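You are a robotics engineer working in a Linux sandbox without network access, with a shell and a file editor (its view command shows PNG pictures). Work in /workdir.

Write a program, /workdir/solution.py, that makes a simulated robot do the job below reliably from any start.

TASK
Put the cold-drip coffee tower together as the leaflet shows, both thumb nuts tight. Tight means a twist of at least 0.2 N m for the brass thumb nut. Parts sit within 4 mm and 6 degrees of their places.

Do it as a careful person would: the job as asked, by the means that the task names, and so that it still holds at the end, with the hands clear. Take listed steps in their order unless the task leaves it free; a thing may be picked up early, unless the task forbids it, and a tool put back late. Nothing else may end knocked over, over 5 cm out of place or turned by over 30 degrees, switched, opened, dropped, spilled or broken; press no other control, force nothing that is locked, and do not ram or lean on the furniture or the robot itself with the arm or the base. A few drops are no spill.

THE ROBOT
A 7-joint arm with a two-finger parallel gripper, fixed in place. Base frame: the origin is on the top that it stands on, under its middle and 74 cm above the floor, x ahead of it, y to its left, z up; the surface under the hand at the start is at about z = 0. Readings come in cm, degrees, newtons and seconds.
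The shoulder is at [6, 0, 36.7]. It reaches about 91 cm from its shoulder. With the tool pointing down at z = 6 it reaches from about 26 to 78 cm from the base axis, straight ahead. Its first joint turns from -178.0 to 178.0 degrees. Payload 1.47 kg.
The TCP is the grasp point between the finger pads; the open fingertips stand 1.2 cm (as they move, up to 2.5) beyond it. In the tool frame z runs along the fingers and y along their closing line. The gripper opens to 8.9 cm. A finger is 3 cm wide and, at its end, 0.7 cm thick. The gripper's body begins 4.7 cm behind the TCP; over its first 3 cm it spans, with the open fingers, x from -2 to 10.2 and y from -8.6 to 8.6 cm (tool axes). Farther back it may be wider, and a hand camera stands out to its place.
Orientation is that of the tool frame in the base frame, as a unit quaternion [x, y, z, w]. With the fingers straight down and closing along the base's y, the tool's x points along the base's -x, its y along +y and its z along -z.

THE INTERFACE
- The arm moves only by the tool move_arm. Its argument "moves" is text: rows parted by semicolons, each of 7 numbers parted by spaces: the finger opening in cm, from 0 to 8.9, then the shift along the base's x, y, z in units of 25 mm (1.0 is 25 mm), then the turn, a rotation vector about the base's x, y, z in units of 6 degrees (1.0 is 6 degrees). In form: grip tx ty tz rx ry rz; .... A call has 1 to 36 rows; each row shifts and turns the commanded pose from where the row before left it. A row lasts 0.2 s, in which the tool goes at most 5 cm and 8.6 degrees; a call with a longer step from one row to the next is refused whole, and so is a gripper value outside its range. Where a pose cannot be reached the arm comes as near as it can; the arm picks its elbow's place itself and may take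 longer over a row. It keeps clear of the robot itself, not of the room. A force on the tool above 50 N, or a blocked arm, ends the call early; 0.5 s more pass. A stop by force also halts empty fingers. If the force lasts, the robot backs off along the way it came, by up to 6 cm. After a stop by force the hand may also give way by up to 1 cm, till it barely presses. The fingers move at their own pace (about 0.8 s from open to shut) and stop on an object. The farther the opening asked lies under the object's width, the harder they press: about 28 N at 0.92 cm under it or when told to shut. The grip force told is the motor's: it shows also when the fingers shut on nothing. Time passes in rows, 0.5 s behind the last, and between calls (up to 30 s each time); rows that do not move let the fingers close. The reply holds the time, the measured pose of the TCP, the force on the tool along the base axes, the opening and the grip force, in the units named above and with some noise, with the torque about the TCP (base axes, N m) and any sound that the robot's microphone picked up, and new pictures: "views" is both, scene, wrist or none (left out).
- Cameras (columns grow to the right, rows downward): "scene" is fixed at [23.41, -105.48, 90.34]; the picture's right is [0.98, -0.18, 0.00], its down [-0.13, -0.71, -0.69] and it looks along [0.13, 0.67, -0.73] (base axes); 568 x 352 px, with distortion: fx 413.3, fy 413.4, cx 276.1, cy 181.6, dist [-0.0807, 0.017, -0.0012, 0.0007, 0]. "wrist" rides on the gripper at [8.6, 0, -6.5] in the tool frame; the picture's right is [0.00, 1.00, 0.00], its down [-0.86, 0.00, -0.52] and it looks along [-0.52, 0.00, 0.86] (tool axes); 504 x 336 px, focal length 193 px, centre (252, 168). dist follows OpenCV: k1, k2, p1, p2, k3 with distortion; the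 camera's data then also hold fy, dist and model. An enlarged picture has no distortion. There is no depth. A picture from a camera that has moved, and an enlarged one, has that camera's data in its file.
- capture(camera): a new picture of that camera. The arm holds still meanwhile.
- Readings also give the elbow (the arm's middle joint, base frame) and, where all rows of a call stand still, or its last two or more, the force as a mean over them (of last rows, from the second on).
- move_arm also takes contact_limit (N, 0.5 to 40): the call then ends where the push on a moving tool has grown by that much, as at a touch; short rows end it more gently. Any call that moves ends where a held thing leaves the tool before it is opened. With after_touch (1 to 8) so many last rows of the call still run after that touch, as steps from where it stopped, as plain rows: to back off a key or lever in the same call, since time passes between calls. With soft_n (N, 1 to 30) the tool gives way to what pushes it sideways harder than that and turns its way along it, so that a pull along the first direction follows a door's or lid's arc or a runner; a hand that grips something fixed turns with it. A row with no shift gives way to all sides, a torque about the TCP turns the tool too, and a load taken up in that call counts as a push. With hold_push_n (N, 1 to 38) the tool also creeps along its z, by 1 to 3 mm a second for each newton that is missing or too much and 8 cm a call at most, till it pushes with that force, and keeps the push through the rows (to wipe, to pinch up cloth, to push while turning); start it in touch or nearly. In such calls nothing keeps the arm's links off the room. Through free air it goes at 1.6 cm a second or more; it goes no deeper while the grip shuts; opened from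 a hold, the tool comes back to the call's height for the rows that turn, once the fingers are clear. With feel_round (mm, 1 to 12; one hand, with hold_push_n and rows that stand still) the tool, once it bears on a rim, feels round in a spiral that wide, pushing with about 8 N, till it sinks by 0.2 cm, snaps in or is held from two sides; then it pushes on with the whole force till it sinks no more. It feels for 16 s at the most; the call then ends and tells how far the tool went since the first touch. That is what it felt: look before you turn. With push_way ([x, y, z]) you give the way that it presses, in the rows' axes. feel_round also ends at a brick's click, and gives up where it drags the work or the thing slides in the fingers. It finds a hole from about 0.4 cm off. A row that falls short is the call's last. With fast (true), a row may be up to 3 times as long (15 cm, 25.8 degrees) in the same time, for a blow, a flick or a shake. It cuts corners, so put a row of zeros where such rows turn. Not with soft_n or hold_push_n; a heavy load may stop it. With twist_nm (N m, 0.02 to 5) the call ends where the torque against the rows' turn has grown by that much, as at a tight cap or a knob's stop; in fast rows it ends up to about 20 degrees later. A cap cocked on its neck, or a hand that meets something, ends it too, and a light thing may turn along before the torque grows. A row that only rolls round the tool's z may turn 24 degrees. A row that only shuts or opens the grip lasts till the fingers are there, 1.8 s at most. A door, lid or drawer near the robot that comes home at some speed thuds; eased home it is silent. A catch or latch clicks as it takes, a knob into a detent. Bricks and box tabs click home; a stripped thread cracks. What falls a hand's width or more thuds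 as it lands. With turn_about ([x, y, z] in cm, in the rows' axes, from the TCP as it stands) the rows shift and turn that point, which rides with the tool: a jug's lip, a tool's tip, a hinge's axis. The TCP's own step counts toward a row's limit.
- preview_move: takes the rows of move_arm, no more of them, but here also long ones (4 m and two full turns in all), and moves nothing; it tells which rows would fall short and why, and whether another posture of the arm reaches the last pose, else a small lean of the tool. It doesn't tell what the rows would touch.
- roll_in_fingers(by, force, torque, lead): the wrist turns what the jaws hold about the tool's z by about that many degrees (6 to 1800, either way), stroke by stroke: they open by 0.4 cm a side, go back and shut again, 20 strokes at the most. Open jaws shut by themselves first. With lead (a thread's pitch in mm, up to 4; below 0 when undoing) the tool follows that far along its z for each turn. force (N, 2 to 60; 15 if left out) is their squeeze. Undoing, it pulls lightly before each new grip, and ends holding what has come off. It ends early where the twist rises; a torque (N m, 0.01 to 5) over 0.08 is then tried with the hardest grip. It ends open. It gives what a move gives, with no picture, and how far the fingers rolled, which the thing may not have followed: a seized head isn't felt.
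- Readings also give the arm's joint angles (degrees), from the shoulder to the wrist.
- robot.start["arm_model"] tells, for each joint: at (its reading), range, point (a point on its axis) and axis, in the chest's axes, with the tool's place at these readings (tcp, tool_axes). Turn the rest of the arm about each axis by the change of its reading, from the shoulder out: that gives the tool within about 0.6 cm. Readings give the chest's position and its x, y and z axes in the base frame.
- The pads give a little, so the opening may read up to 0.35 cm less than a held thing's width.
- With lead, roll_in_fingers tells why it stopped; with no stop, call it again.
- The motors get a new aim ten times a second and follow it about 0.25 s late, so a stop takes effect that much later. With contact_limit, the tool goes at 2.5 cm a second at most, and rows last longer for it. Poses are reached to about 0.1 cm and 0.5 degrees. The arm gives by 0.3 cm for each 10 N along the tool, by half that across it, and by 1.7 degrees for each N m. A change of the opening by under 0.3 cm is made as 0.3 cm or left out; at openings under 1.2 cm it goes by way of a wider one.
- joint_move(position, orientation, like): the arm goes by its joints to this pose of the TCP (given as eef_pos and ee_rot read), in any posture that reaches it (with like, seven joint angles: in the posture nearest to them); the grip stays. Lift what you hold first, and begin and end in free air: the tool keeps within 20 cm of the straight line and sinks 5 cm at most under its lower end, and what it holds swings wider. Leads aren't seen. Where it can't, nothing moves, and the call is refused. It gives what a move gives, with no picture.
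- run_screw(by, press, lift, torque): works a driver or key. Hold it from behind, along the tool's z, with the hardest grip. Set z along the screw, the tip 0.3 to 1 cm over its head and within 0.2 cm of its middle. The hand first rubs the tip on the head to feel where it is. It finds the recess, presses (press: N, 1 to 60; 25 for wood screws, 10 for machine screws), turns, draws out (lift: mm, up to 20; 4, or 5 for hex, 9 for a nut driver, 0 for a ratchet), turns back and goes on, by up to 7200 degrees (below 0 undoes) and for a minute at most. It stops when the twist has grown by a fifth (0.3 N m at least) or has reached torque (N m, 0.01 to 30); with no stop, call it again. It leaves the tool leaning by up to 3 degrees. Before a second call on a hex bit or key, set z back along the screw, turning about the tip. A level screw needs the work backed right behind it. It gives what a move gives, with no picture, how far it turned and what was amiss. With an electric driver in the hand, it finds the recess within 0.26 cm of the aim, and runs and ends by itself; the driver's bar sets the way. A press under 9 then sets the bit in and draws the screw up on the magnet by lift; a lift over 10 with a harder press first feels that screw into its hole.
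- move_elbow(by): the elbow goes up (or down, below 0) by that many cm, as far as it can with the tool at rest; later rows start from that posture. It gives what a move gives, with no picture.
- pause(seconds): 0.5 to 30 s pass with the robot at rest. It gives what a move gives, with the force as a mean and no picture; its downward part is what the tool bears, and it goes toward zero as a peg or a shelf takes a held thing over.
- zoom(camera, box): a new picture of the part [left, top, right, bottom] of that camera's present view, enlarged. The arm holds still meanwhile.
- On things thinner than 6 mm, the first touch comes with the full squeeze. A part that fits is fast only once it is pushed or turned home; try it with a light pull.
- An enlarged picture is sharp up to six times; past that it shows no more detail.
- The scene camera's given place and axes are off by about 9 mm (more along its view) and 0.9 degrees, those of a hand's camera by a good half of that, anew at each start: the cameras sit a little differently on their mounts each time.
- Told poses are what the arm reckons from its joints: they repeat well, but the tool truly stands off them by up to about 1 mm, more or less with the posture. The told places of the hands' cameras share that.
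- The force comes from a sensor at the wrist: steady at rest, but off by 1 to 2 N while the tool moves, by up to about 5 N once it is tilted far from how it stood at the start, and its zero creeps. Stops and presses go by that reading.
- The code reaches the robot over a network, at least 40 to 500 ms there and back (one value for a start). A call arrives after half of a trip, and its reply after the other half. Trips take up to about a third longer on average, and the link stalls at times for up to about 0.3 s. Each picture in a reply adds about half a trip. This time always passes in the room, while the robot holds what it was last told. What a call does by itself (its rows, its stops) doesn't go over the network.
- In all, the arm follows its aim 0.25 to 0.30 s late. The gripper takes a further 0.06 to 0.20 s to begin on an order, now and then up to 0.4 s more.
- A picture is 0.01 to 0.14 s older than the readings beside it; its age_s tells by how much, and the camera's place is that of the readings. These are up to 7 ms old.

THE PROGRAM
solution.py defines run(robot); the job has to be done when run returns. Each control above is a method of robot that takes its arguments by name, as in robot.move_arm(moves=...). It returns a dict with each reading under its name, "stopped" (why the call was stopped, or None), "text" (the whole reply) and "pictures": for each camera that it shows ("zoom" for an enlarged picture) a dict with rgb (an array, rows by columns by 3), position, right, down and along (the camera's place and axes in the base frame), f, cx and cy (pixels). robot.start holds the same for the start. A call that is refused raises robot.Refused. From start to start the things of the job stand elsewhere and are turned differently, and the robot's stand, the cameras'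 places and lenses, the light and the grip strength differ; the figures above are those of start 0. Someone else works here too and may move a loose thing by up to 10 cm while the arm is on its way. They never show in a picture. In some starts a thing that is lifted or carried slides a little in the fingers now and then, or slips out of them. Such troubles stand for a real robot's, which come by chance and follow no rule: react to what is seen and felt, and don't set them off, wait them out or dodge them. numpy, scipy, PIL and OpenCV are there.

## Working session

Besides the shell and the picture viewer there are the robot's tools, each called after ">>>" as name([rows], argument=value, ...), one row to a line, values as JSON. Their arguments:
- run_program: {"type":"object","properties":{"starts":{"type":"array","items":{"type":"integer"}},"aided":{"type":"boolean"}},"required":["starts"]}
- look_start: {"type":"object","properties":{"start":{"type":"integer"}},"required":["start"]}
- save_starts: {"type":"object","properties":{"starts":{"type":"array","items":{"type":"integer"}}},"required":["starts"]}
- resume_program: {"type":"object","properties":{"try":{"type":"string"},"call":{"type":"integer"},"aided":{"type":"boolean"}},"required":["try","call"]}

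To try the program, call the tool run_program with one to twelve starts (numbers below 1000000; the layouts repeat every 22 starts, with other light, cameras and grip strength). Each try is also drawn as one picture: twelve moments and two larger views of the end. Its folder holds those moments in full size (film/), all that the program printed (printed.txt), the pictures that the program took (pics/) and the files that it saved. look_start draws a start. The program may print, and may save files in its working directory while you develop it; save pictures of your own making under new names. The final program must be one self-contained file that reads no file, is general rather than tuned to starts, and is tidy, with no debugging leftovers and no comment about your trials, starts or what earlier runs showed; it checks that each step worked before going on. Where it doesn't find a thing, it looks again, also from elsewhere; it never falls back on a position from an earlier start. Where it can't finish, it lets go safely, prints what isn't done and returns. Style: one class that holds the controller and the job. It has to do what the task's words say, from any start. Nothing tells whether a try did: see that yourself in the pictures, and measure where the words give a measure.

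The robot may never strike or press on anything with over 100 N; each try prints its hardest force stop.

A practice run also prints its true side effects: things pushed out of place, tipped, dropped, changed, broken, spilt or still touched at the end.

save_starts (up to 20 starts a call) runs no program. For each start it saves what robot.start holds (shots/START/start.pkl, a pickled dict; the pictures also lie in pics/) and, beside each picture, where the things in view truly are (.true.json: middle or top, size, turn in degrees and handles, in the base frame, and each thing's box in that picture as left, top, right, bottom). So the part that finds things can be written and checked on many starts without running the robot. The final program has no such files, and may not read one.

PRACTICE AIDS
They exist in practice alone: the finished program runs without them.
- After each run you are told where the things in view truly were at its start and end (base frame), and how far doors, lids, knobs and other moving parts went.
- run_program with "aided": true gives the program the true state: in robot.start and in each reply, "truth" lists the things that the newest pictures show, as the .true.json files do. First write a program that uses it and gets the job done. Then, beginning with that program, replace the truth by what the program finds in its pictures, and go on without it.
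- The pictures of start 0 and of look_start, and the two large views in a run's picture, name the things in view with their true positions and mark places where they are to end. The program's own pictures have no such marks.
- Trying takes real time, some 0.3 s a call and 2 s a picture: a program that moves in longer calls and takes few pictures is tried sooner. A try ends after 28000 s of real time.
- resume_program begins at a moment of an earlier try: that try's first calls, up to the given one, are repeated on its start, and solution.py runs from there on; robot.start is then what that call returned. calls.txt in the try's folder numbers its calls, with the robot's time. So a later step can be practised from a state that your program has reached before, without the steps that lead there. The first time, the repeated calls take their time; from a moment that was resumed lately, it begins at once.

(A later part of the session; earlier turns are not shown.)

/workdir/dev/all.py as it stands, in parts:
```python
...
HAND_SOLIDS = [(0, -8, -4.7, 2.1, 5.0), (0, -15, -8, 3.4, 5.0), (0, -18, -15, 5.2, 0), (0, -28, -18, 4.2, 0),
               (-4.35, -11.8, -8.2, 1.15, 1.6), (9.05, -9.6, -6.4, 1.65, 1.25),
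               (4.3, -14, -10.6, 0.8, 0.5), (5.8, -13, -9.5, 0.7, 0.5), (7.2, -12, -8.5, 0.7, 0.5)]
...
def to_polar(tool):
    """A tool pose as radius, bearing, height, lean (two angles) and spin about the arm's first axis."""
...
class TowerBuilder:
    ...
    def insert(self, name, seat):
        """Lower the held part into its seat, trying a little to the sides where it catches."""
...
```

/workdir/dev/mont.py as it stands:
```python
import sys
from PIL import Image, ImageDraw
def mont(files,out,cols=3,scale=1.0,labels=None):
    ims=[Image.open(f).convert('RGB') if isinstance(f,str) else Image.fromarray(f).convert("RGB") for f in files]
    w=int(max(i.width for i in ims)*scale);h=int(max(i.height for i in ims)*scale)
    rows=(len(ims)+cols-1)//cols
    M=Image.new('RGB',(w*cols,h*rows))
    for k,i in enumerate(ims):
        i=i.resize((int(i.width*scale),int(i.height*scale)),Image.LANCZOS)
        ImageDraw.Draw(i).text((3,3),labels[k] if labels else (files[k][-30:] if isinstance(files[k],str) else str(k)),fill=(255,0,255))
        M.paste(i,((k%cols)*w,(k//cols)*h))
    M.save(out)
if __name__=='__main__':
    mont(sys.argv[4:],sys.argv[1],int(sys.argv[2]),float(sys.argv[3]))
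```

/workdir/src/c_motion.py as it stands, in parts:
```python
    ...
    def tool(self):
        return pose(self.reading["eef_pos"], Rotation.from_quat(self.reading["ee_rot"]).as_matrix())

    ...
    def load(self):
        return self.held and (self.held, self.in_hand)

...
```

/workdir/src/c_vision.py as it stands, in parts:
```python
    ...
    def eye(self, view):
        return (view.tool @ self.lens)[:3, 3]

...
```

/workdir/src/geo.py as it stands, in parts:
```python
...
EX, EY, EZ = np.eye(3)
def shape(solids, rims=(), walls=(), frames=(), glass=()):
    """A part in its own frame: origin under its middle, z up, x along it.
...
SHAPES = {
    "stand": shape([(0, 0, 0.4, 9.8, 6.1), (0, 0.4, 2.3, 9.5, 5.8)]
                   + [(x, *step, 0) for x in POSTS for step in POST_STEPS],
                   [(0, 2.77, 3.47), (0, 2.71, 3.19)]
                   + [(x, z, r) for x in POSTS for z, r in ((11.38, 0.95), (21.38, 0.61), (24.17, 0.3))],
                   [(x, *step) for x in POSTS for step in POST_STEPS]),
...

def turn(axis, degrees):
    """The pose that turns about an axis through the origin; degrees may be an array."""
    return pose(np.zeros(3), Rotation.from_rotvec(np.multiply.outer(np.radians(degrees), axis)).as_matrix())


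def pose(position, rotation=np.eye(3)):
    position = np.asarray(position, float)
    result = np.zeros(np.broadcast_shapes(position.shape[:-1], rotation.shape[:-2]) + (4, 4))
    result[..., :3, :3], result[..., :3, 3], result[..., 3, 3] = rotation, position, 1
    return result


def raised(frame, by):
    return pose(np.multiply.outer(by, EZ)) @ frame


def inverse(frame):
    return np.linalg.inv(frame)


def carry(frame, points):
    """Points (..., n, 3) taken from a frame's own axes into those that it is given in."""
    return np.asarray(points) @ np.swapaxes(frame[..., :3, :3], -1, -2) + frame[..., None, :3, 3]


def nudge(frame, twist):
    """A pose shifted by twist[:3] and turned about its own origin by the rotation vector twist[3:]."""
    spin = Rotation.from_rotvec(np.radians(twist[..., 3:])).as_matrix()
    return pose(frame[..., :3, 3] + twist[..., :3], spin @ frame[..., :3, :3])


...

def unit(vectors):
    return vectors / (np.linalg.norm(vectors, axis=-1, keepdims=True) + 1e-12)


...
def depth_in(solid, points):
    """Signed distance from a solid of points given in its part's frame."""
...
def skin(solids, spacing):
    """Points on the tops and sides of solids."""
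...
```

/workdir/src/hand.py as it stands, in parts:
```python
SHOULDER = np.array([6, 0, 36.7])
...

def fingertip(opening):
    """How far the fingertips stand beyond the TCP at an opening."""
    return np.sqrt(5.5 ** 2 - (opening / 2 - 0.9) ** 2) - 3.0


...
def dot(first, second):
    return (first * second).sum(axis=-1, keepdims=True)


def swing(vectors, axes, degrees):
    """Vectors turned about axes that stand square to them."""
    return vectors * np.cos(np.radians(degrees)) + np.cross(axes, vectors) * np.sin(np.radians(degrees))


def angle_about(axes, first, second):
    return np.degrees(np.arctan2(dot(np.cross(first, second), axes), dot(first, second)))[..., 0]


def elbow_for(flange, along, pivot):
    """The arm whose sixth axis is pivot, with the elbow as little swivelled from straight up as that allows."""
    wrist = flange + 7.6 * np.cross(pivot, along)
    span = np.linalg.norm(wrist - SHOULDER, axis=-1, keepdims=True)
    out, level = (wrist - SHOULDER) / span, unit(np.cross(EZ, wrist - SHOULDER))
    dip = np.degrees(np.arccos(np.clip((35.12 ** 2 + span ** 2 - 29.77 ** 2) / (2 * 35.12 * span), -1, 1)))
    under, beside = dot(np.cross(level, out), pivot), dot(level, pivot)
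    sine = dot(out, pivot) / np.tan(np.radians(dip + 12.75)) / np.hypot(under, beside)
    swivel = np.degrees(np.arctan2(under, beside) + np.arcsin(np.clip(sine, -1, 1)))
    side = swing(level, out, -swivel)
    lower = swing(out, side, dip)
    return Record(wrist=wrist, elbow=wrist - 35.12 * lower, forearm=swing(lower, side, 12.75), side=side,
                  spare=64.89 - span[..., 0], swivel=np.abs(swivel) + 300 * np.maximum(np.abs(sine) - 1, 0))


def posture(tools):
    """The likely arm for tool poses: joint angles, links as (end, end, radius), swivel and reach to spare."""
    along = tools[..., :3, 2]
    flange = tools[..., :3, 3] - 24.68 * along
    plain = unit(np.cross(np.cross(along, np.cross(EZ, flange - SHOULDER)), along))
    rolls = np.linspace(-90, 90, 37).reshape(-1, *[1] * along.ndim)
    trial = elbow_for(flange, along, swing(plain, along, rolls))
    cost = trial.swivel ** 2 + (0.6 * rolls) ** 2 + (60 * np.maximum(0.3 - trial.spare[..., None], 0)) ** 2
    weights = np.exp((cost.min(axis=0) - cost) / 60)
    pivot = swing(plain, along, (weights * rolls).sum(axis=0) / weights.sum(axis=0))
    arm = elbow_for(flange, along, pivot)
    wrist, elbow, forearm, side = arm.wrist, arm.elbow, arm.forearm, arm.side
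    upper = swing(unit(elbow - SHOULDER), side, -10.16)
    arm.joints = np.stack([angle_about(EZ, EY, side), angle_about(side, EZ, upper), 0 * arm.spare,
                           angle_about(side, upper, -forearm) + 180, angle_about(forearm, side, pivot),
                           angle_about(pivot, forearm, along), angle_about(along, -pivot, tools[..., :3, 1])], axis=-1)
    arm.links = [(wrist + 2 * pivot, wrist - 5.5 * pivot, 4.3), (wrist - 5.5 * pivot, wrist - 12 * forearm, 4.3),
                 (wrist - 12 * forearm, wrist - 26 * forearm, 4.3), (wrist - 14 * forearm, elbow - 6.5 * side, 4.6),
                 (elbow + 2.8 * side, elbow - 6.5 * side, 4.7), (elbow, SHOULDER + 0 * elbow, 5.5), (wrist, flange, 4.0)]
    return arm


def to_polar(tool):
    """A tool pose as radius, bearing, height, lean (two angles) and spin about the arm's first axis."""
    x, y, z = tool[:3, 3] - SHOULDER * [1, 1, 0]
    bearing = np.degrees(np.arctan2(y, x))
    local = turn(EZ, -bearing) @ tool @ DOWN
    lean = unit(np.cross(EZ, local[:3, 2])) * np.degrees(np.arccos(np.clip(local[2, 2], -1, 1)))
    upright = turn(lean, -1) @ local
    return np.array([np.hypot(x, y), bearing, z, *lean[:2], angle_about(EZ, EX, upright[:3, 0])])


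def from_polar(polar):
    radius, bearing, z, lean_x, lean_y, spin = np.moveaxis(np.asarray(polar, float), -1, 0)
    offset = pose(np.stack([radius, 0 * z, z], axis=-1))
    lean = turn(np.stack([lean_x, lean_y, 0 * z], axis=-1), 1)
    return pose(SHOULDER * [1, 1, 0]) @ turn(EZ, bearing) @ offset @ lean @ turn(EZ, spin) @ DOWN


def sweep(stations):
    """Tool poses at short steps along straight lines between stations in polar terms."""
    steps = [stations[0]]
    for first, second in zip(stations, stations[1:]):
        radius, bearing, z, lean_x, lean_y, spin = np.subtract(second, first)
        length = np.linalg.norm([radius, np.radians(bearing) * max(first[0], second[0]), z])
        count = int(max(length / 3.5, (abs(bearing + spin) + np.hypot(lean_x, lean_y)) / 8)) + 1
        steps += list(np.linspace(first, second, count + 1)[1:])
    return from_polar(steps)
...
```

```bash
cd /workdir && cat dev/vt.py dev/t_plan.py dev/plan.py dev/fz.py; python3 - <<'E'
import sys; sys.path.insert(0,'dev')
from vt import *
import pickle,scipy; print(scipy.__version__)
for i in list(range(14))+list(range(15,20)):
    s=pickle.load(open(f'shots/{i}/start.pkl','rb')); T=pose(s['eef_pos'],Rotation.from_quat(s['ee_rot']).as_matrix())
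    sc=s['pictures']['scene']; gaze = sc["position"] - sc["along"] * sc["position"][2] / sc["along"][2]
    print(i,to_polar(T).round(),np.round(s['joint angles']),to_polar(pose(gaze))[:2].round())
E
```

```text
import sys,pickle,json,glob,time,os
sys.path.insert(0,'/workdir/dev')
from mont import mont
ORDER=('geo','hand','job','c_head','c_motion','c_vision','c_find','c_look','c_plan','c_job')
src=''.join(open(f'/workdir/src/{n}.py').read() for n in ORDER if os.path.exists(f'/workdir/src/{n}.py'))
exec(compile(src,'/workdir/dev/all.py','exec')); open('/workdir/dev/all.py','w').write(src)
NAMES={'coffee tower stand':'stand','clear beaker':'beaker','dark shelf':'dark shelf','amber grounds cup':'cup','coffee filter':'filter','pale shelf':'pale shelf','blue water tank':'tank','wooden tank lid':'lid','brass drip valve':'valve','brass thumb nut':'nut','wooden valve holder':'holder'}
def truth_of(things):
    out={};k=0
    for t in things:
        n=NAMES.get(t['name'])
        if not n: continue
        if n=='nut': k+=1; n=f'nut {k}'
        c=np.array(t['centre'],float)
        if n=='valve': out[n]=pose(c)@turn(EZ,t['yaw']+VOFF)@turn(EY,t['tilt'])@pose([0,0,-4.35])
        else: out[n]=pose(c-[0,0,t['size'][2]/2 if c[2]-t['size'][2]/2>.15 else c[2]])@turn(EZ,t['yaw'])
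    return out
VOFF=-90
def new():
    return TowerBuilder(Record(start={'gripper_width':8.88,'eef_pos':[30,0,30],'ee_rot':[0,1,0,0]}))
def draw(v,view,items,k=1):
    im=cv2.resize(view.image.astype(np.uint8),None,fx=k,fy=k,interpolation=cv2.INTER_CUBIC)
    for n,T in items:
        for p in v.edges(n,T,view,.25)[1]: cv2.circle(im,(int((p[0]*k-.5)*8),int((p[1]*k-.5)*8)),5,(255,0,255),-1,cv2.LINE_AA,3)
    return im
import sys; sys.path.insert(0,'/workdir/dev')
from vt import *
_f=lambda a,d=0:'['+' '.join(f'{v:.{d}f}' for v in np.ravel(a))+']'
for s in map(int,sys.argv[1:]):
    v=new(); th=json.load(open(f'/workdir/shots/{s}/pics/000_scene.true.json'))['things']; v.parts=truth_of(th)
    v.parts['valve'][2,3]=0.15
    v.yard=ConvexHull(v.obstacles()[:,:2]).equations
    for t in th:
        if t['name']=='leaflet': pass
    print('start',s); t0=time.time()
    for n in STEPS:
        if n not in v.parts: print('  no',n); v.parts[n]=v.seats(n)[0]; continue
        part=KINDS[kind_of(n)]; rises = np.unique([part.drop, *np.arange(part.drop, part.entry, 3), part.entry + 3])
        for k in range(2):
            r=v.choose_grasp(n,v.seats(n),rises,upright=kind_of(n)=='nut'); tag=''
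            if r.cost>=12 and k==0:
                d=v.choose_grasp(n,v.free_places(n),(0,7))
                if r.cost>d.cost+4: tag=f'DETOUR({r.cost:.0f})'; r=d
            if r.cost>3 or k or tag: print(f'  {n} {tag} {r.cost:.1f}',f'pick {_f(to_polar(r.place@r.grip))} put {_f(to_polar(r.target@r.grip))} grip {_f(r.grip[:3,3],1)}' if np.isfinite(r.cost) else '')
            if not tag: break
            v.parts[n]=r.target
        v.parts[n]=v.seats(n)[0]
    print('  ',round(time.time()-t0),'s')
import sys; sys.path.insert(0,'/workdir/dev')
from vt import *
ims=[]
for s in [0,1,2,3,4,5,6,7,8,9,10,11,12,13,15,16,17,18,19]:
    th=json.load(open(f'/workdir/shots/{s}/pics/000_scene.true.json'))['things']
    im=np.full((330,330,3),255,np.uint8); k=3.2
    st=[t for t in th if 'stand' in t['name']][0]
    az=np.degrees(np.arctan2(st['centre'][1],st['centre'][0]-6))
    T=turn(EZ,-az)@pose([-6,0,0])
    P=lambda p:(int(165-k*carry(T,[[p[0],p[1],0]])[0,1]),int(310-k*carry(T,[[p[0],p[1],0]])[0,0]))
    for r in (20,71.8,85): cv2.circle(im,P((6,0)),int(r*k),(200,200,200),1)
    cv2.polylines(im,[np.array([P(p) for p in ((-14,-13),(14,-13),(14,21),(-14,21))])],True,(0,0,0))
    for t in th:
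        c=np.array(t['centre']); sz=t['size']; R=turn(EZ,t['yaw']); n=NAMES.get(t['name'],t['name'][:6])
        if n in('beaker','cup','tank','lid','nut','filter'): cv2.circle(im,P(c),int(sz[0]/2*k),(255,0,0),1)
        else:
            if n=='valve': sz=[8.7,2.2]
            cv2.polylines(im,[np.array([P(c+R[:3,:3]@[a*sz[0]/2,b*sz[1]/2,0]) for a,b in((1,1),(1,-1),(-1,-1),(-1,1))])],True,(0,0,255))
        cv2.putText(im,n[:4],P(c),0,.33,(0,100,0))
    cv2.putText(im,f'{s} az{az:.0f}',(3,12),0,.45,(0,0,0))
    ims.append(im)
mont(ims,'/workdir/v/a.png',5,1.0,labels=['']*len(ims))
import sys; sys.path.insert(0,'/workdir/dev')
from fv import *
# fz.py cols scale run:call[:s]  -> crops around the part
ims=[];lab=[]
for a in sys.argv[3:]:
    run,n,*o=a.split(':')
    for f in sorted(glob.glob(f'/workdir/runs/{run}*/fit/{int(n):04d}_*')):
        v,d=loadfit(f); w=d.views[-1]; T=d.start if 's' in o else d.place; k=float(sys.argv[2])
        im=draw(v,w,[] if 'n' in o else [(d.name,T)],k)
        p=v.project(w,carry(T,skin(shape_of(d.name).solids,1.)))*k
        a0=np.clip(p.min(0)-25,0,None).astype(int); a1=(p.max(0)+25).astype(int)
        ims.append(im[a0[1]:a1[1],a0[0]:a1[0]]); lab.append(f'{n} {d.name} {d.share:.2f}')
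H=max(i.shape[0] for i in ims); W=max(i.shape[1] for i in ims)
ims=[np.pad(i,((0,H-i.shape[0]),(0,W-i.shape[1]),(0,0))) for i in ims]
mont(ims,'/workdir/v/a.png',int(sys.argv[1]),1,lab)
1.16.1
0 [  46.  -45.   31.    0.    0. -135.] [-46.  -1.   1. 121.   0.  59. 135.] [ 40. -33.]
1 [ 47.  59.  31.   0.  -0. 121.] [  53.    1.    6.  118.   -0.   61. -121.] [34. 28.]
2 [  44.  -28.   35.    0.    0. -152.] [-45.  -8.  16. 120.   2.  67. 150.] [ 45. -80.]
3 [ 47.   8.  37.   0.  -0. 172.] [ 106.  -32.  -82.  109.  -32.   78. -147.] [41. 36.]
4 [  33.  -60.   28.    0.    0. -120.] [-64. -23.   5. 148.   2.  55. 119.] [ 33. -31.]
5 [ 33.  18.  37.   0.  -0. 162.] [  65.  -37.  -38.  136.  -22.   76. -141.] [ 43. -27.]
6 [ 33.  46.  26.   0.  -0. 134.] [  42.  -23.    4.  151.    2.   52. -136.] [17. -8.]
7 [ 46.  28.  29.   0.  -0. 152.] [  20.   -0.    7.  123.    0.   57. -152.] [ 34. -30.]
8 [  40.   -6.   26.    0.   -0. -174.] [-95. -52.  76. 133.  52.  74. 133.] [55. 29.]
9 [50. 85. 31. -0.  0. 95.] [ 80.   6.   6. 112.  -1.  62. -94.] [40. 27.]
10 [ 40.  13.  29.   0.  -0. 167.] [  74.  -19.  -58.  134.  -19.   58. -152.] [44. 18.]
11 [ 39.  56.  35.   0.  -0. 124.] [  47.  -17.    8.  131.    2.   66. -126.] [37. 21.]
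12 [  48.  -52.   32.   -0.    0. -128.] [-52.   2.   0. 116.   0.  62. 128.] [ 26. -88.]
13 [ 38.  18.  34.   0.  -0. 162.] [  73.  -27.  -48.  132.  -21.   69. -144.] [ 39. -10.]
15 [  40.   -9.   35.   -0.   -0. -171.] [-98. -53.  65. 124.  46.  86. 132.] [33. -5.]
16 [  41.  -21.   33.    0.    0. -159.] [-60. -14.  36. 127.   9.  64. 151.] [53. 23.]
17 [ 37.  22.  36.   0.  -0. 158.] [  73.  -28.  -42.  130.  -20.   72. -140.] [ 42. -23.]
18 [  40.   -9.   34.    0.    0. -171.] [-97. -52.  67. 125.  47.  84. 132.] [ 40. -23.]
19 [ 38.  54.  28.   0.  -0. 126.] [  46.  -14.    8.  140.    2.   54. -128.] [44. 21.]
```

```bash
cd /workdir && cat > /tmp/t.py <<'E'
import sys; sys.path.insert(0,'/workdir/dev')
from vt import *
ARM = [((6,0,36.7),EZ), ((0,0,0),EY), ((0,0,29.3),EZ), ((5.25,0,0),EY), ((-7.76,0,34.25),EZ), ((0,0,0),EY), ((-7.6,0,9.71),EZ)]
def arm_frames(joints):
    frames = [np.eye(4)]
    for (offset, axis), angle in zip(ARM, np.moveaxis(joints, -1, 0)):
        frames.append(frames[-1] @ pose(offset) @ turn(axis, angle))
    return np.stack(frames[1:] + [frames[-1] @ pose(14.97*EZ) @ turn(EZ,180)], axis=-3)
L=[(5,(0,2,0),(0,-5.5,0),4.3),(4,(0,-5.5,0),(0,0,-12),4.3),(4,(0,0,-12),(0,0,-26),4.3),(3,(-7.76,0,20.25),(0,-6.5,0),4.6),(5,(0,0,0),(-7.6,0,0),4)]
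F=arm_frames(np.array([-68.5,25,8.2,153.6,-67.9,3.7,97.9])); print(F[-1].round(2))
st=pose([10.4,-28.1,0])@turn(EZ,6); cl=carry(st,skin(SHAPES['stand'].solids,.2))
for i,a,b,r in L:
    P=carry(F[i],np.linspace(a,b,30)); d,ix=cKDTree(cl).query(P); print(i,(d.min()-r).round(2),cl[ix[d.argmin()]].round(1),carry(inverse(F[i]),cl[ix[[d.argmin()]]]).round(1))
loc=carry(inverse(F[-1]),cl); print([depth_in(s,loc).min().round(1) for s in HAND_SOLIDS])
E
python3 /tmp/t.py; sed -n 215p runs/020_start12/raw.txt | cut -c280-700
```

```text
[[-2.000e-02 -1.000e+00  0.000e+00  2.658e+01]
 [-1.000e+00  2.000e-02 -0.000e+00 -2.146e+01]
 [ 0.000e+00 -0.000e+00 -1.000e+00  2.440e+00]
 [ 0.000e+00  0.000e+00  0.000e+00  1.000e+00]]
5 -0.75 [ 17.6 -27.3  24.2] [[ 2.  -4.9  2.9]]
4 -0.7 [ 17.5 -27.5  24.2] [[ 2.2 -5.   2.8]]
4 11.33 [ 17.2 -27.   24.2] [[ 2.5 -4.5  2.8]]
3 12.93 [ 17.2 -27.   24.2] [[-11.  -4.  37.]]
5 1.82 [ 17.2 -27.   24.2] [[ 2.3 -4.5  2.9]]
[np.float64(4.9), np.float64(4.1), np.float64(5.3), np.float64(6.3), np.float64(10.6), np.float64(7.2), np.float64(8.1), np.float64(7.9), np.float64(7.8)]
': [-68.5, 25.0, 8.2, 153.6, -67.9, 3.7, 97.9], 'stopped': 'stopped in row 14: the arm was blocked; the commanded pose is now the measured one'} 
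```

```bash
cd /workdir && cp -r src src_v3 && python3 - <<'E'
import re
p='src/geo.py'; s=open(p).read()
old=s[s.index('def turn(axis'):s.index('def pose(position')]
s=s.replace(old,'''def rotation(vectors):
    """The rotation matrices for rotation vectors (..., 3)."""
    flat = Rotation.from_rotvec(np.radians(vectors).reshape(-1, 3)).as_matrix()
    return flat.reshape(np.shape(vectors) + (3,))


def turn(axis, degrees):
    """The pose that turns about an axis through the origin; degrees may be an array."""
    return pose(np.zeros(3), rotation(np.multiply.outer(degrees, axis)))


''')
s=s.replace('''def pose(position, rotation=np.eye(3)):
    position = np.asarray(position, float)
    result = np.zeros(np.broadcast_shapes(position.shape[:-1], rotation.shape[:-2]) + (4, 4))
    result[..., :3, :3], result[..., :3, 3], result[..., 3, 3] = rotation, position, 1''','''def pose(position, axes=np.eye(3)):
    position = np.asarray(position, float)
    result = np.zeros(np.broadcast_shapes(position.shape[:-1], axes.shape[:-2]) + (4, 4))
    result[..., :3, :3], result[..., :3, 3], result[..., 3, 3] = axes, position, 1''')
old=s[s.index('    spin = Rotation.from_rotvec(np.radians(twist'):s.index('def unit(')]
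s=s.replace(old,'''    return pose(frame[..., :3, 3] + twist[..., :3], rotation(twist[..., 3:]) @ frame[..., :3, :3])


def twist_between(first, second):
    """The twist by which nudge takes the first pose to the second."""
    shift, spin = (second - first)[..., :3, 3], second[..., :3, :3] @ np.swapaxes(first[..., :3, :3], -1, -2)
    spin = Rotation.from_matrix(spin.reshape(-1, 3, 3)).as_rotvec(degrees=True)
    return np.concatenate([shift, spin.reshape(shift.shape)], axis=-1)


''')
open(p,'w').write(s)

p='src/hand.py'; s=open(p).read()
s=s.replace('''

def fingertip(opening):''','''
# The arm, from the shoulder out: each joint's offset from the one before, and its axis.
ARM = [(SHOULDER, EZ), (0 * EZ, EY), (29.3 * EZ, EZ), (5.25 * EX, EY), ((-7.76, 0, 34.25), EZ), (0 * EZ, EY),
       ((-7.6, 0, 9.71), EZ)]
JOINT_MIDDLE, JOINT_PLAY = np.array([0, 1, 0, 89, 0, 41.5, 0]), np.array([175, 117, 175, 92, 175, 136.5, 175])
JOINT_LEVERS = np.array([1.1, 1.1, 0.5, 0.9, 0.4, 0.5, 0.2])  # about how far the hand goes for each degree
# Its links: the joint that carries each, its two ends in that joint's frame, and its radius.
LINKS = [(5, (0, 2, 0), (0, -5.5, 0), 4.2), (5, (0, 0, 0), (-7.6, 0, 0), 4.0), (4, (0, -5.5, 0), (0, 0, -12), 4.3),
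         (4, (0, 0, -12), (0, 0, -26), 4.4), (3, (-7.76, 0, 20.25), (0, -6.5, 0), 4.8), (3, (0, 2.8, 0), (0, -6.5, 0), 4.8)]
WRIST_ROLLS = np.array([0, -30, 30, -60, 60])


def fingertip(opening):''',1)
old=s[s.index('def posture(tools):'):s.index('def to_polar(tool):')]
s=s.replace(old,'''def posture(tools, roll=0):
    """The arm for tool poses: joint angles, swivel, reach to spare. roll: the wrist's turn from the plainest posture."""
    along = tools[..., :3, 2]
    flange = tools[..., :3, 3] - 24.68 * along
    plain = unit(np.cross(np.cross(along, np.cross(EZ, flange - SHOULDER)), along))
    rolls = np.linspace(-90, 90, 37).reshape(-1, *[1] * along.ndim)
    trial = elbow_for(flange, along, swing(plain, along, rolls))
    cost = trial.swivel[..., None] ** 2 + (0.6 * rolls) ** 2 + (60 * np.maximum(0.3 - trial.spare[..., None], 0)) ** 2
    weights = np.exp((cost.min(axis=0) - cost) / 60)
    pivot = swing(plain, along, (weights * rolls).sum(axis=0) / weights.sum(axis=0) + np.expand_dims(roll, -1))
    arm = elbow_for(flange, along, pivot)
    upper = swing(unit(arm.elbow - SHOULDER), arm.side, -10.16)
    hinge = np.cross(EZ, upper)
    hinge = unit(hinge * np.sign(dot(hinge, arm.side)) + 0.005 * arm.side * [1, 1, 0])
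    arm.joints = np.stack([angle_about(EZ, EY, hinge), angle_about(hinge, EZ, upper), angle_about(upper, hinge, arm.side),
                           angle_about(arm.side, upper, -arm.forearm) + 180, angle_about(arm.forearm, arm.side, pivot),
                           angle_about(pivot, arm.forearm, along), angle_about(along, -pivot, tools[..., :3, 1])], axis=-1)
    return arm


def arm_frames(joints):
    """The frames of the arm's seven joints and, last, that of the tool."""
    frames = [np.eye(4)]
    for (offset, axis), angle in zip(ARM, np.moveaxis(joints, -1, 0)):
        frames.append(frames[-1] @ pose(offset) @ turn(axis, angle))
    return frames[1:] + [frames[-1] @ pose(14.97 * EZ) @ turn(EZ, 180)]


def track(joints, tools):
    """The joint angles for nearby tool poses, by the least motion of the joints, as the arm itself goes there."""
    *frames, tool = arm_frames(joints)
    axes = np.stack([frame[..., :3, :3] @ axis for frame, (_, axis) in zip(frames, ARM)], axis=-2)
    levers = np.stack([(tool - frame)[..., :3, 3] for frame in frames], axis=-2)
    effects = np.concatenate([np.radians(np.cross(axes, levers)), axes], axis=-1)
    pull = np.linalg.solve(np.swapaxes(effects, -1, -2) @ effects + 1e-5 * np.eye(6), twist_between(tool, tools)[..., None])
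    return joints + (effects @ pull)[..., 0]


def arm_gap(joints, cloud):
    """How near the arm's links come to a cloud of points, and to the table."""
    frames, tree, gaps = arm_frames(joints), cKDTree(cloud), []
    for joint, first, second, radius in LINKS:
        centres = carry(frames[joint], np.linspace(first, second, int(np.linalg.norm(np.subtract(second, first)) / 2) + 2))
        gaps.append(np.minimum(tree.query(centres, distance_upper_bound=9)[0], centres[..., 2]).min(axis=-1) - radius)
    return np.minimum(np.min(gaps, axis=0), 4)


def joint_play(joints):
    return (JOINT_PLAY - np.abs(joints - JOINT_MIDDLE)).min(axis=-1)


''')
s=s.replace('''swivel=np.abs(swivel) + 300 * np.maximum(np.abs(sine) - 1, 0))''','''swivel=(np.abs(swivel) + 3000 * np.maximum(np.abs(sine) - 1, 0))[..., 0])''')
old=s[s.index('def sweep(stations):'):]
s=s.replace(old,'''def sweep(stations, step):
    """Joint angles along straight lines between stations, the hand going about so far from each to the next."""
    steps = [stations[0]]
    for first, second in zip(stations, stations[1:]):
        count = int(np.linalg.norm((second - first) * JOINT_LEVERS) / step) + 1
        steps += list(np.linspace(first, second, count + 1)[1:])
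    return np.array(steps)


''')
open(p,'w').write(s)
E
cat > /tmp/t.py <<'E'
import sys; sys.path.insert(0,'/workdir/dev')
from vt import *
np.set_printoptions(suppress=True,linewidth=200)
for q in ([60,20,10,20,-25,50],[84,0,6,-21,-45,-25],[84,0,6,5,-50,5],[42,0,38,0,0,0],[46,0,31,0,0,0],[30,0,32,-83,9,-96],[24,0,3,9,-18,26],[30,-46,2,0,0,-45],[55,-59,3,0,0,0]):
    T=from_polar(q); a=posture(T[None,None],WRIST_ROLLS); e=twist_between(arm_frames(a.joints)[-1],T)
    print(q,a.swivel.round(),a.spare.round(1),np.abs(e).max(-1).round(2)); print(a.joints[0,[0,2,4]].round())
print(posture(T).joints)
j=np.array([-101.4, 7.3, 48.8, 163.0, -24.6, 13.4, 62.5]); T=arm_frames(j)[-1]
for n in (3,5,8,20):
    k=j
    for h in np.linspace(0,-6.5,n): k=track(k,raised(T,h))
    print(k.round())
E
python3 /tmp/t.py
```

```text
[60, 20, 10, 20, -25, 50] [[ 26.  33.  18. 415. 643.]] [[20.8 19.8 19.6 17.2 16.9]] [[0.09 0.09 0.08 2.72 4.72]]
[[ -20.   45.   37.  118.    2.    4.  -68.]
 [  -8.   41.   29.  115.   40.    8.  -98.]
 [  37.   40.  -22.  108.   90.   32. -128.]]
[84, 0, 6, -21, -45, -25] [[  11. 4497.   56. 7724. 3760.]] [[ 0.2 -1.2  0.3 -3.5 -0.9]] [[ 0.01 16.62  0.05 22.72 13.35]]
[[  5.  90. -11.  32. -45.  21.  72.]
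 [ 18.  98. -53.  35.  28.  17.  42.]
 [ 19. 108. -88.  23.  90.  25.  12.]]
[84, 0, 6, 5, -50, 5] [[  13.   28.    3. 3174. 2781.]] [[ 1.2  0.6  0.8 -0.8 -0.4]] [[ 0.01  0.01  0.01  9.19 10.01]]
[[ -6.  87.  12.  45.  -4.  -1. -12.]
 [  2.  87.   3.  41.  38.   2. -42.]
 [  8.  95. -19.  23.  90.   9. -72.]]
[42, 0, 38, 0, 0, 0] [[  0.  46.  46. 130. 130.]] [[21.8 20.8 20.8 18.2 18.2]] [[0.01 0.15 0.15 0.03 0.03]]
[[   0.  -11.    0.  120.   -0.   71.    0.]
 [ -84.  -39.   65.  118.   36.   83.  -30.]
 [-129. -100.   40.  111.   80.  140.  -60.]]
[46, 0, 31, 0, 0, 0] [[  0.  42.  42. 917. 917.]] [[22.1 21.  21.  18.2 18.2]] [[0.01 0.18 0.18 4.14 4.14]]
[[  -0.   -1.    0.  121.   -0.   60.    0.]
 [ -96.  -38.   82.  118.   40.   73.  -30.]
 [-132. -111.   42.  111.   90.  141.  -60.]]
[30, 0, 32, -83, 9, -96] [[ 3. 59. 46. 88. 84.]] [[26.7 23.8 28.7 21.1 29.4]] [[0.06 0.13 0.14 0.02 0.03]]
[[ 25.  12.  15. 131. -49. 112. 155.]
 [114.  47. -80. 136. -24.  84. 125.]
 [119.  84. -86. 137.   4.  78.  95.]]
[24, 0, 3, 9, -18, 26] [[ 2. 36. 37. 74. 65.]] [[48.9 47.1 49.2 44.6 47.8]] [[0.01 0.08 0.08 0.06 0.1 ]]
[[-20.  37.   2. 176. -18. -49. -31.]
 [-52.  44.  35. 176.  10. -48. -61.]
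 [-72.  62.  54. 174.  34. -56. -91.]]
[30, -46, 2, 0, 0, -45] [[ 0.  1.  1. 11. 11.]] [[40.4 39.1 39.1 36.1 36.1]] [[0.   0.01 0.01 0.08 0.08]]
[[-46.  24.  -0. 159.   0.  -3.  45.]
 [-40.  25.   3. 157.  39.  -2.  15.]
 [ -9.  29. -21. 151.  78.  10. -15.]]
[55, -59, 3, 0, 0, 0] [[   0.   28.   28. 3479. 3479.]] [[16.6 15.5 15.5 12.5 12.5]] [[ 0.01  0.08  0.08 17.98 17.98]]
[[-59.  44.  -0. 107.   0.  29.   0.]
 [-26.  53. -35. 104.  47.  39. -30.]
 [ -6.  80. -68.  95.  90.  66. -60.]]
[-59.          44.2085655   -0.         107.18876733   0.          28.60266717   0.        ]
[-74.  26.  12. 153. -72.   6. 100.]
[-72.  25.  11. 153. -70.   5.  99.]
[-71.  25.  11. 154. -69.   5.  99.]
[-71.  25.  10. 154. -69.   5.  98.]
```

```bash
cd /workdir && python3 - <<'E'
p='src/hand.py'; s=open(p).read()
s=s.replace('''WRIST_ROLLS = np.array([0, -30, 30, -60, 60])''','''WRIST_ROLLS = np.array([0, -45, 45, -100, 100])''')
s=s.replace('''"""The arm for tool poses: joint angles, swivel, reach to spare. roll: the wrist's turn from the plainest posture."""''','''"""The arm for tool poses (joint angles, swivel, reach to spare) that keeps the elbow up and the wrist near a roll."""''')
s=s.replace('''    cost = trial.swivel[..., None] ** 2 + (0.6 * rolls) ** 2 + (60 * np.maximum(0.3 - trial.spare[..., None], 0)) ** 2
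''','''    cost = (trial.swivel ** 2 + (60 * np.maximum(0.3 - trial.spare, 0)) ** 2 + (0.6 * (rolls[..., 0] - roll)) ** 2)[..., None]
''')
s=s.replace(" / weights.sum(axis=0) + np.expand_dims(roll, -1))"," / weights.sum(axis=0))")
open(p,'w').write(s)
E
python3 /tmp/t.py
```

```text
[60, 20, 10, 20, -25, 50] [[26. 32.  7. 38.  3.]] [[20.8 20.  18.4 19.1 17.8]] [[0.09 0.09 0.04 0.1  0.02]]
[[ -20.   45.   37.  118.    2.    4.  -68.]
 [   8.   38.   12.  112.   64.   16. -114.]
 [  23.   37.   -5.  110.   75.   24. -119.]]
[84, 0, 6, -21, -45, -25] [[11. 11. 18. 10. 40.]] [[0.2 0.2 0.3 0.2 0.4]] [[0.01 0.01 0.01 0.01 0.02]]
[[  5.  90. -11.  32. -45.  21.  72.]
 [  7.  90. -17.  33. -37.  19.  69.]
 [ 15.  93. -38.  36.   0.  15.  54.]]
[84, 0, 6, 5, -50, 5] [[13. 19.  1. 24.  5.]] [[1.2 0.9 0.8 0.7 0.6]] [[0.01 0.01 0.01 0.01 0.01]]
[[ -6.  87.  12.  45.  -4.  -1. -12.]
 [  2.  88.   1.  40.  42.   2. -44.]
 [  5.  88.  -5.  38.  53.   5. -49.]]
[42, 0, 38, 0, 0, 0] [[ 0. 10. 10. 21. 21.]] [[21.8 21.7 21.7 21.5 21.5]] [[0.01 0.12 0.12 0.18 0.18]]
[[  0. -11.   0. 120.  -0.  71.   0.]
 [-37. -14.  34. 120.   8.  72.  -7.]
 [-61. -20.  53. 120.  17.  74. -15.]]
[46, 0, 31, 0, 0, 0] [[ 0. 10. 10. 21. 21.]] [[22.1 22.  22.  21.7 21.7]] [[0.01 0.28 0.28 0.25 0.25]]
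[[ -0.  -1.   0. 121.  -0.  60.   0.]
 [-85.  -9.  82. 121.  10.  61.  -8.]
 [-90. -19.  84. 120.  21.  63. -16.]]
[30, 0, 32, -83, 9, -96] [[ 3. 11.  5. 20. 15.]] [[26.7 26.3 27.  25.9 27.5]] [[0.06 0.18 0.09 0.2  0.21]]
[[ 25.  12.  15. 131. -49. 112. 155.]
 [ 60.  12. -22. 132. -46. 106. 151.]
 [ 91.  19. -54. 133. -41. 100. 145.]]
[24, 0, 3, 9, -18, 26] [[ 2.  9. 12. 22. 27.]] [[48.9 48.5 49.2 47.9 49.3]] [[0.01 0.03 0.03 0.06 0.06]]
[[-20.  37.   2. 176. -18. -49. -31.]
 [-31.  38.  12. 176. -10. -48. -40.]
 [-44.  41.  26. 177.   2. -47. -53.]]
[30, -46, 2, 0, 0, -45] [[0. 0. 0. 8. 8.]] [[40.4 38.  38.  36.3 36.3]] [[0.   0.01 0.01 0.06 0.06]]
[[-46.  24.  -0. 159.   0.  -3.  45.]
 [-34.  25.   0. 155.  55.  -0.   2.]
 [-14.  28. -17. 151.  76.   8. -14.]]
[55, -59, 3, 0, 0, 0] [[ 0. 12. 12. 21. 21.]] [[16.6 16.3 16.3 15.8 15.8]] [[0.01 0.04 0.04 0.07 0.07]]
[[-59.  44.  -0. 107.   0.  29.   0.]
 [-43.  46. -16. 106.  23.  31. -15.]
 [-32.  50. -28. 105.  38.  35. -25.]]
[-59.          44.2085655   -0.         107.18876733   0.          28.60266717   0.        ]
[-74.  26.  12. 153. -72.   6. 100.]
[-72.  25.  11. 153. -70.   5.  99.]
[-71.  25.  11. 154. -69.   5.  99.]
[-71.  25.  10. 154. -69.   5.  98.]
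```

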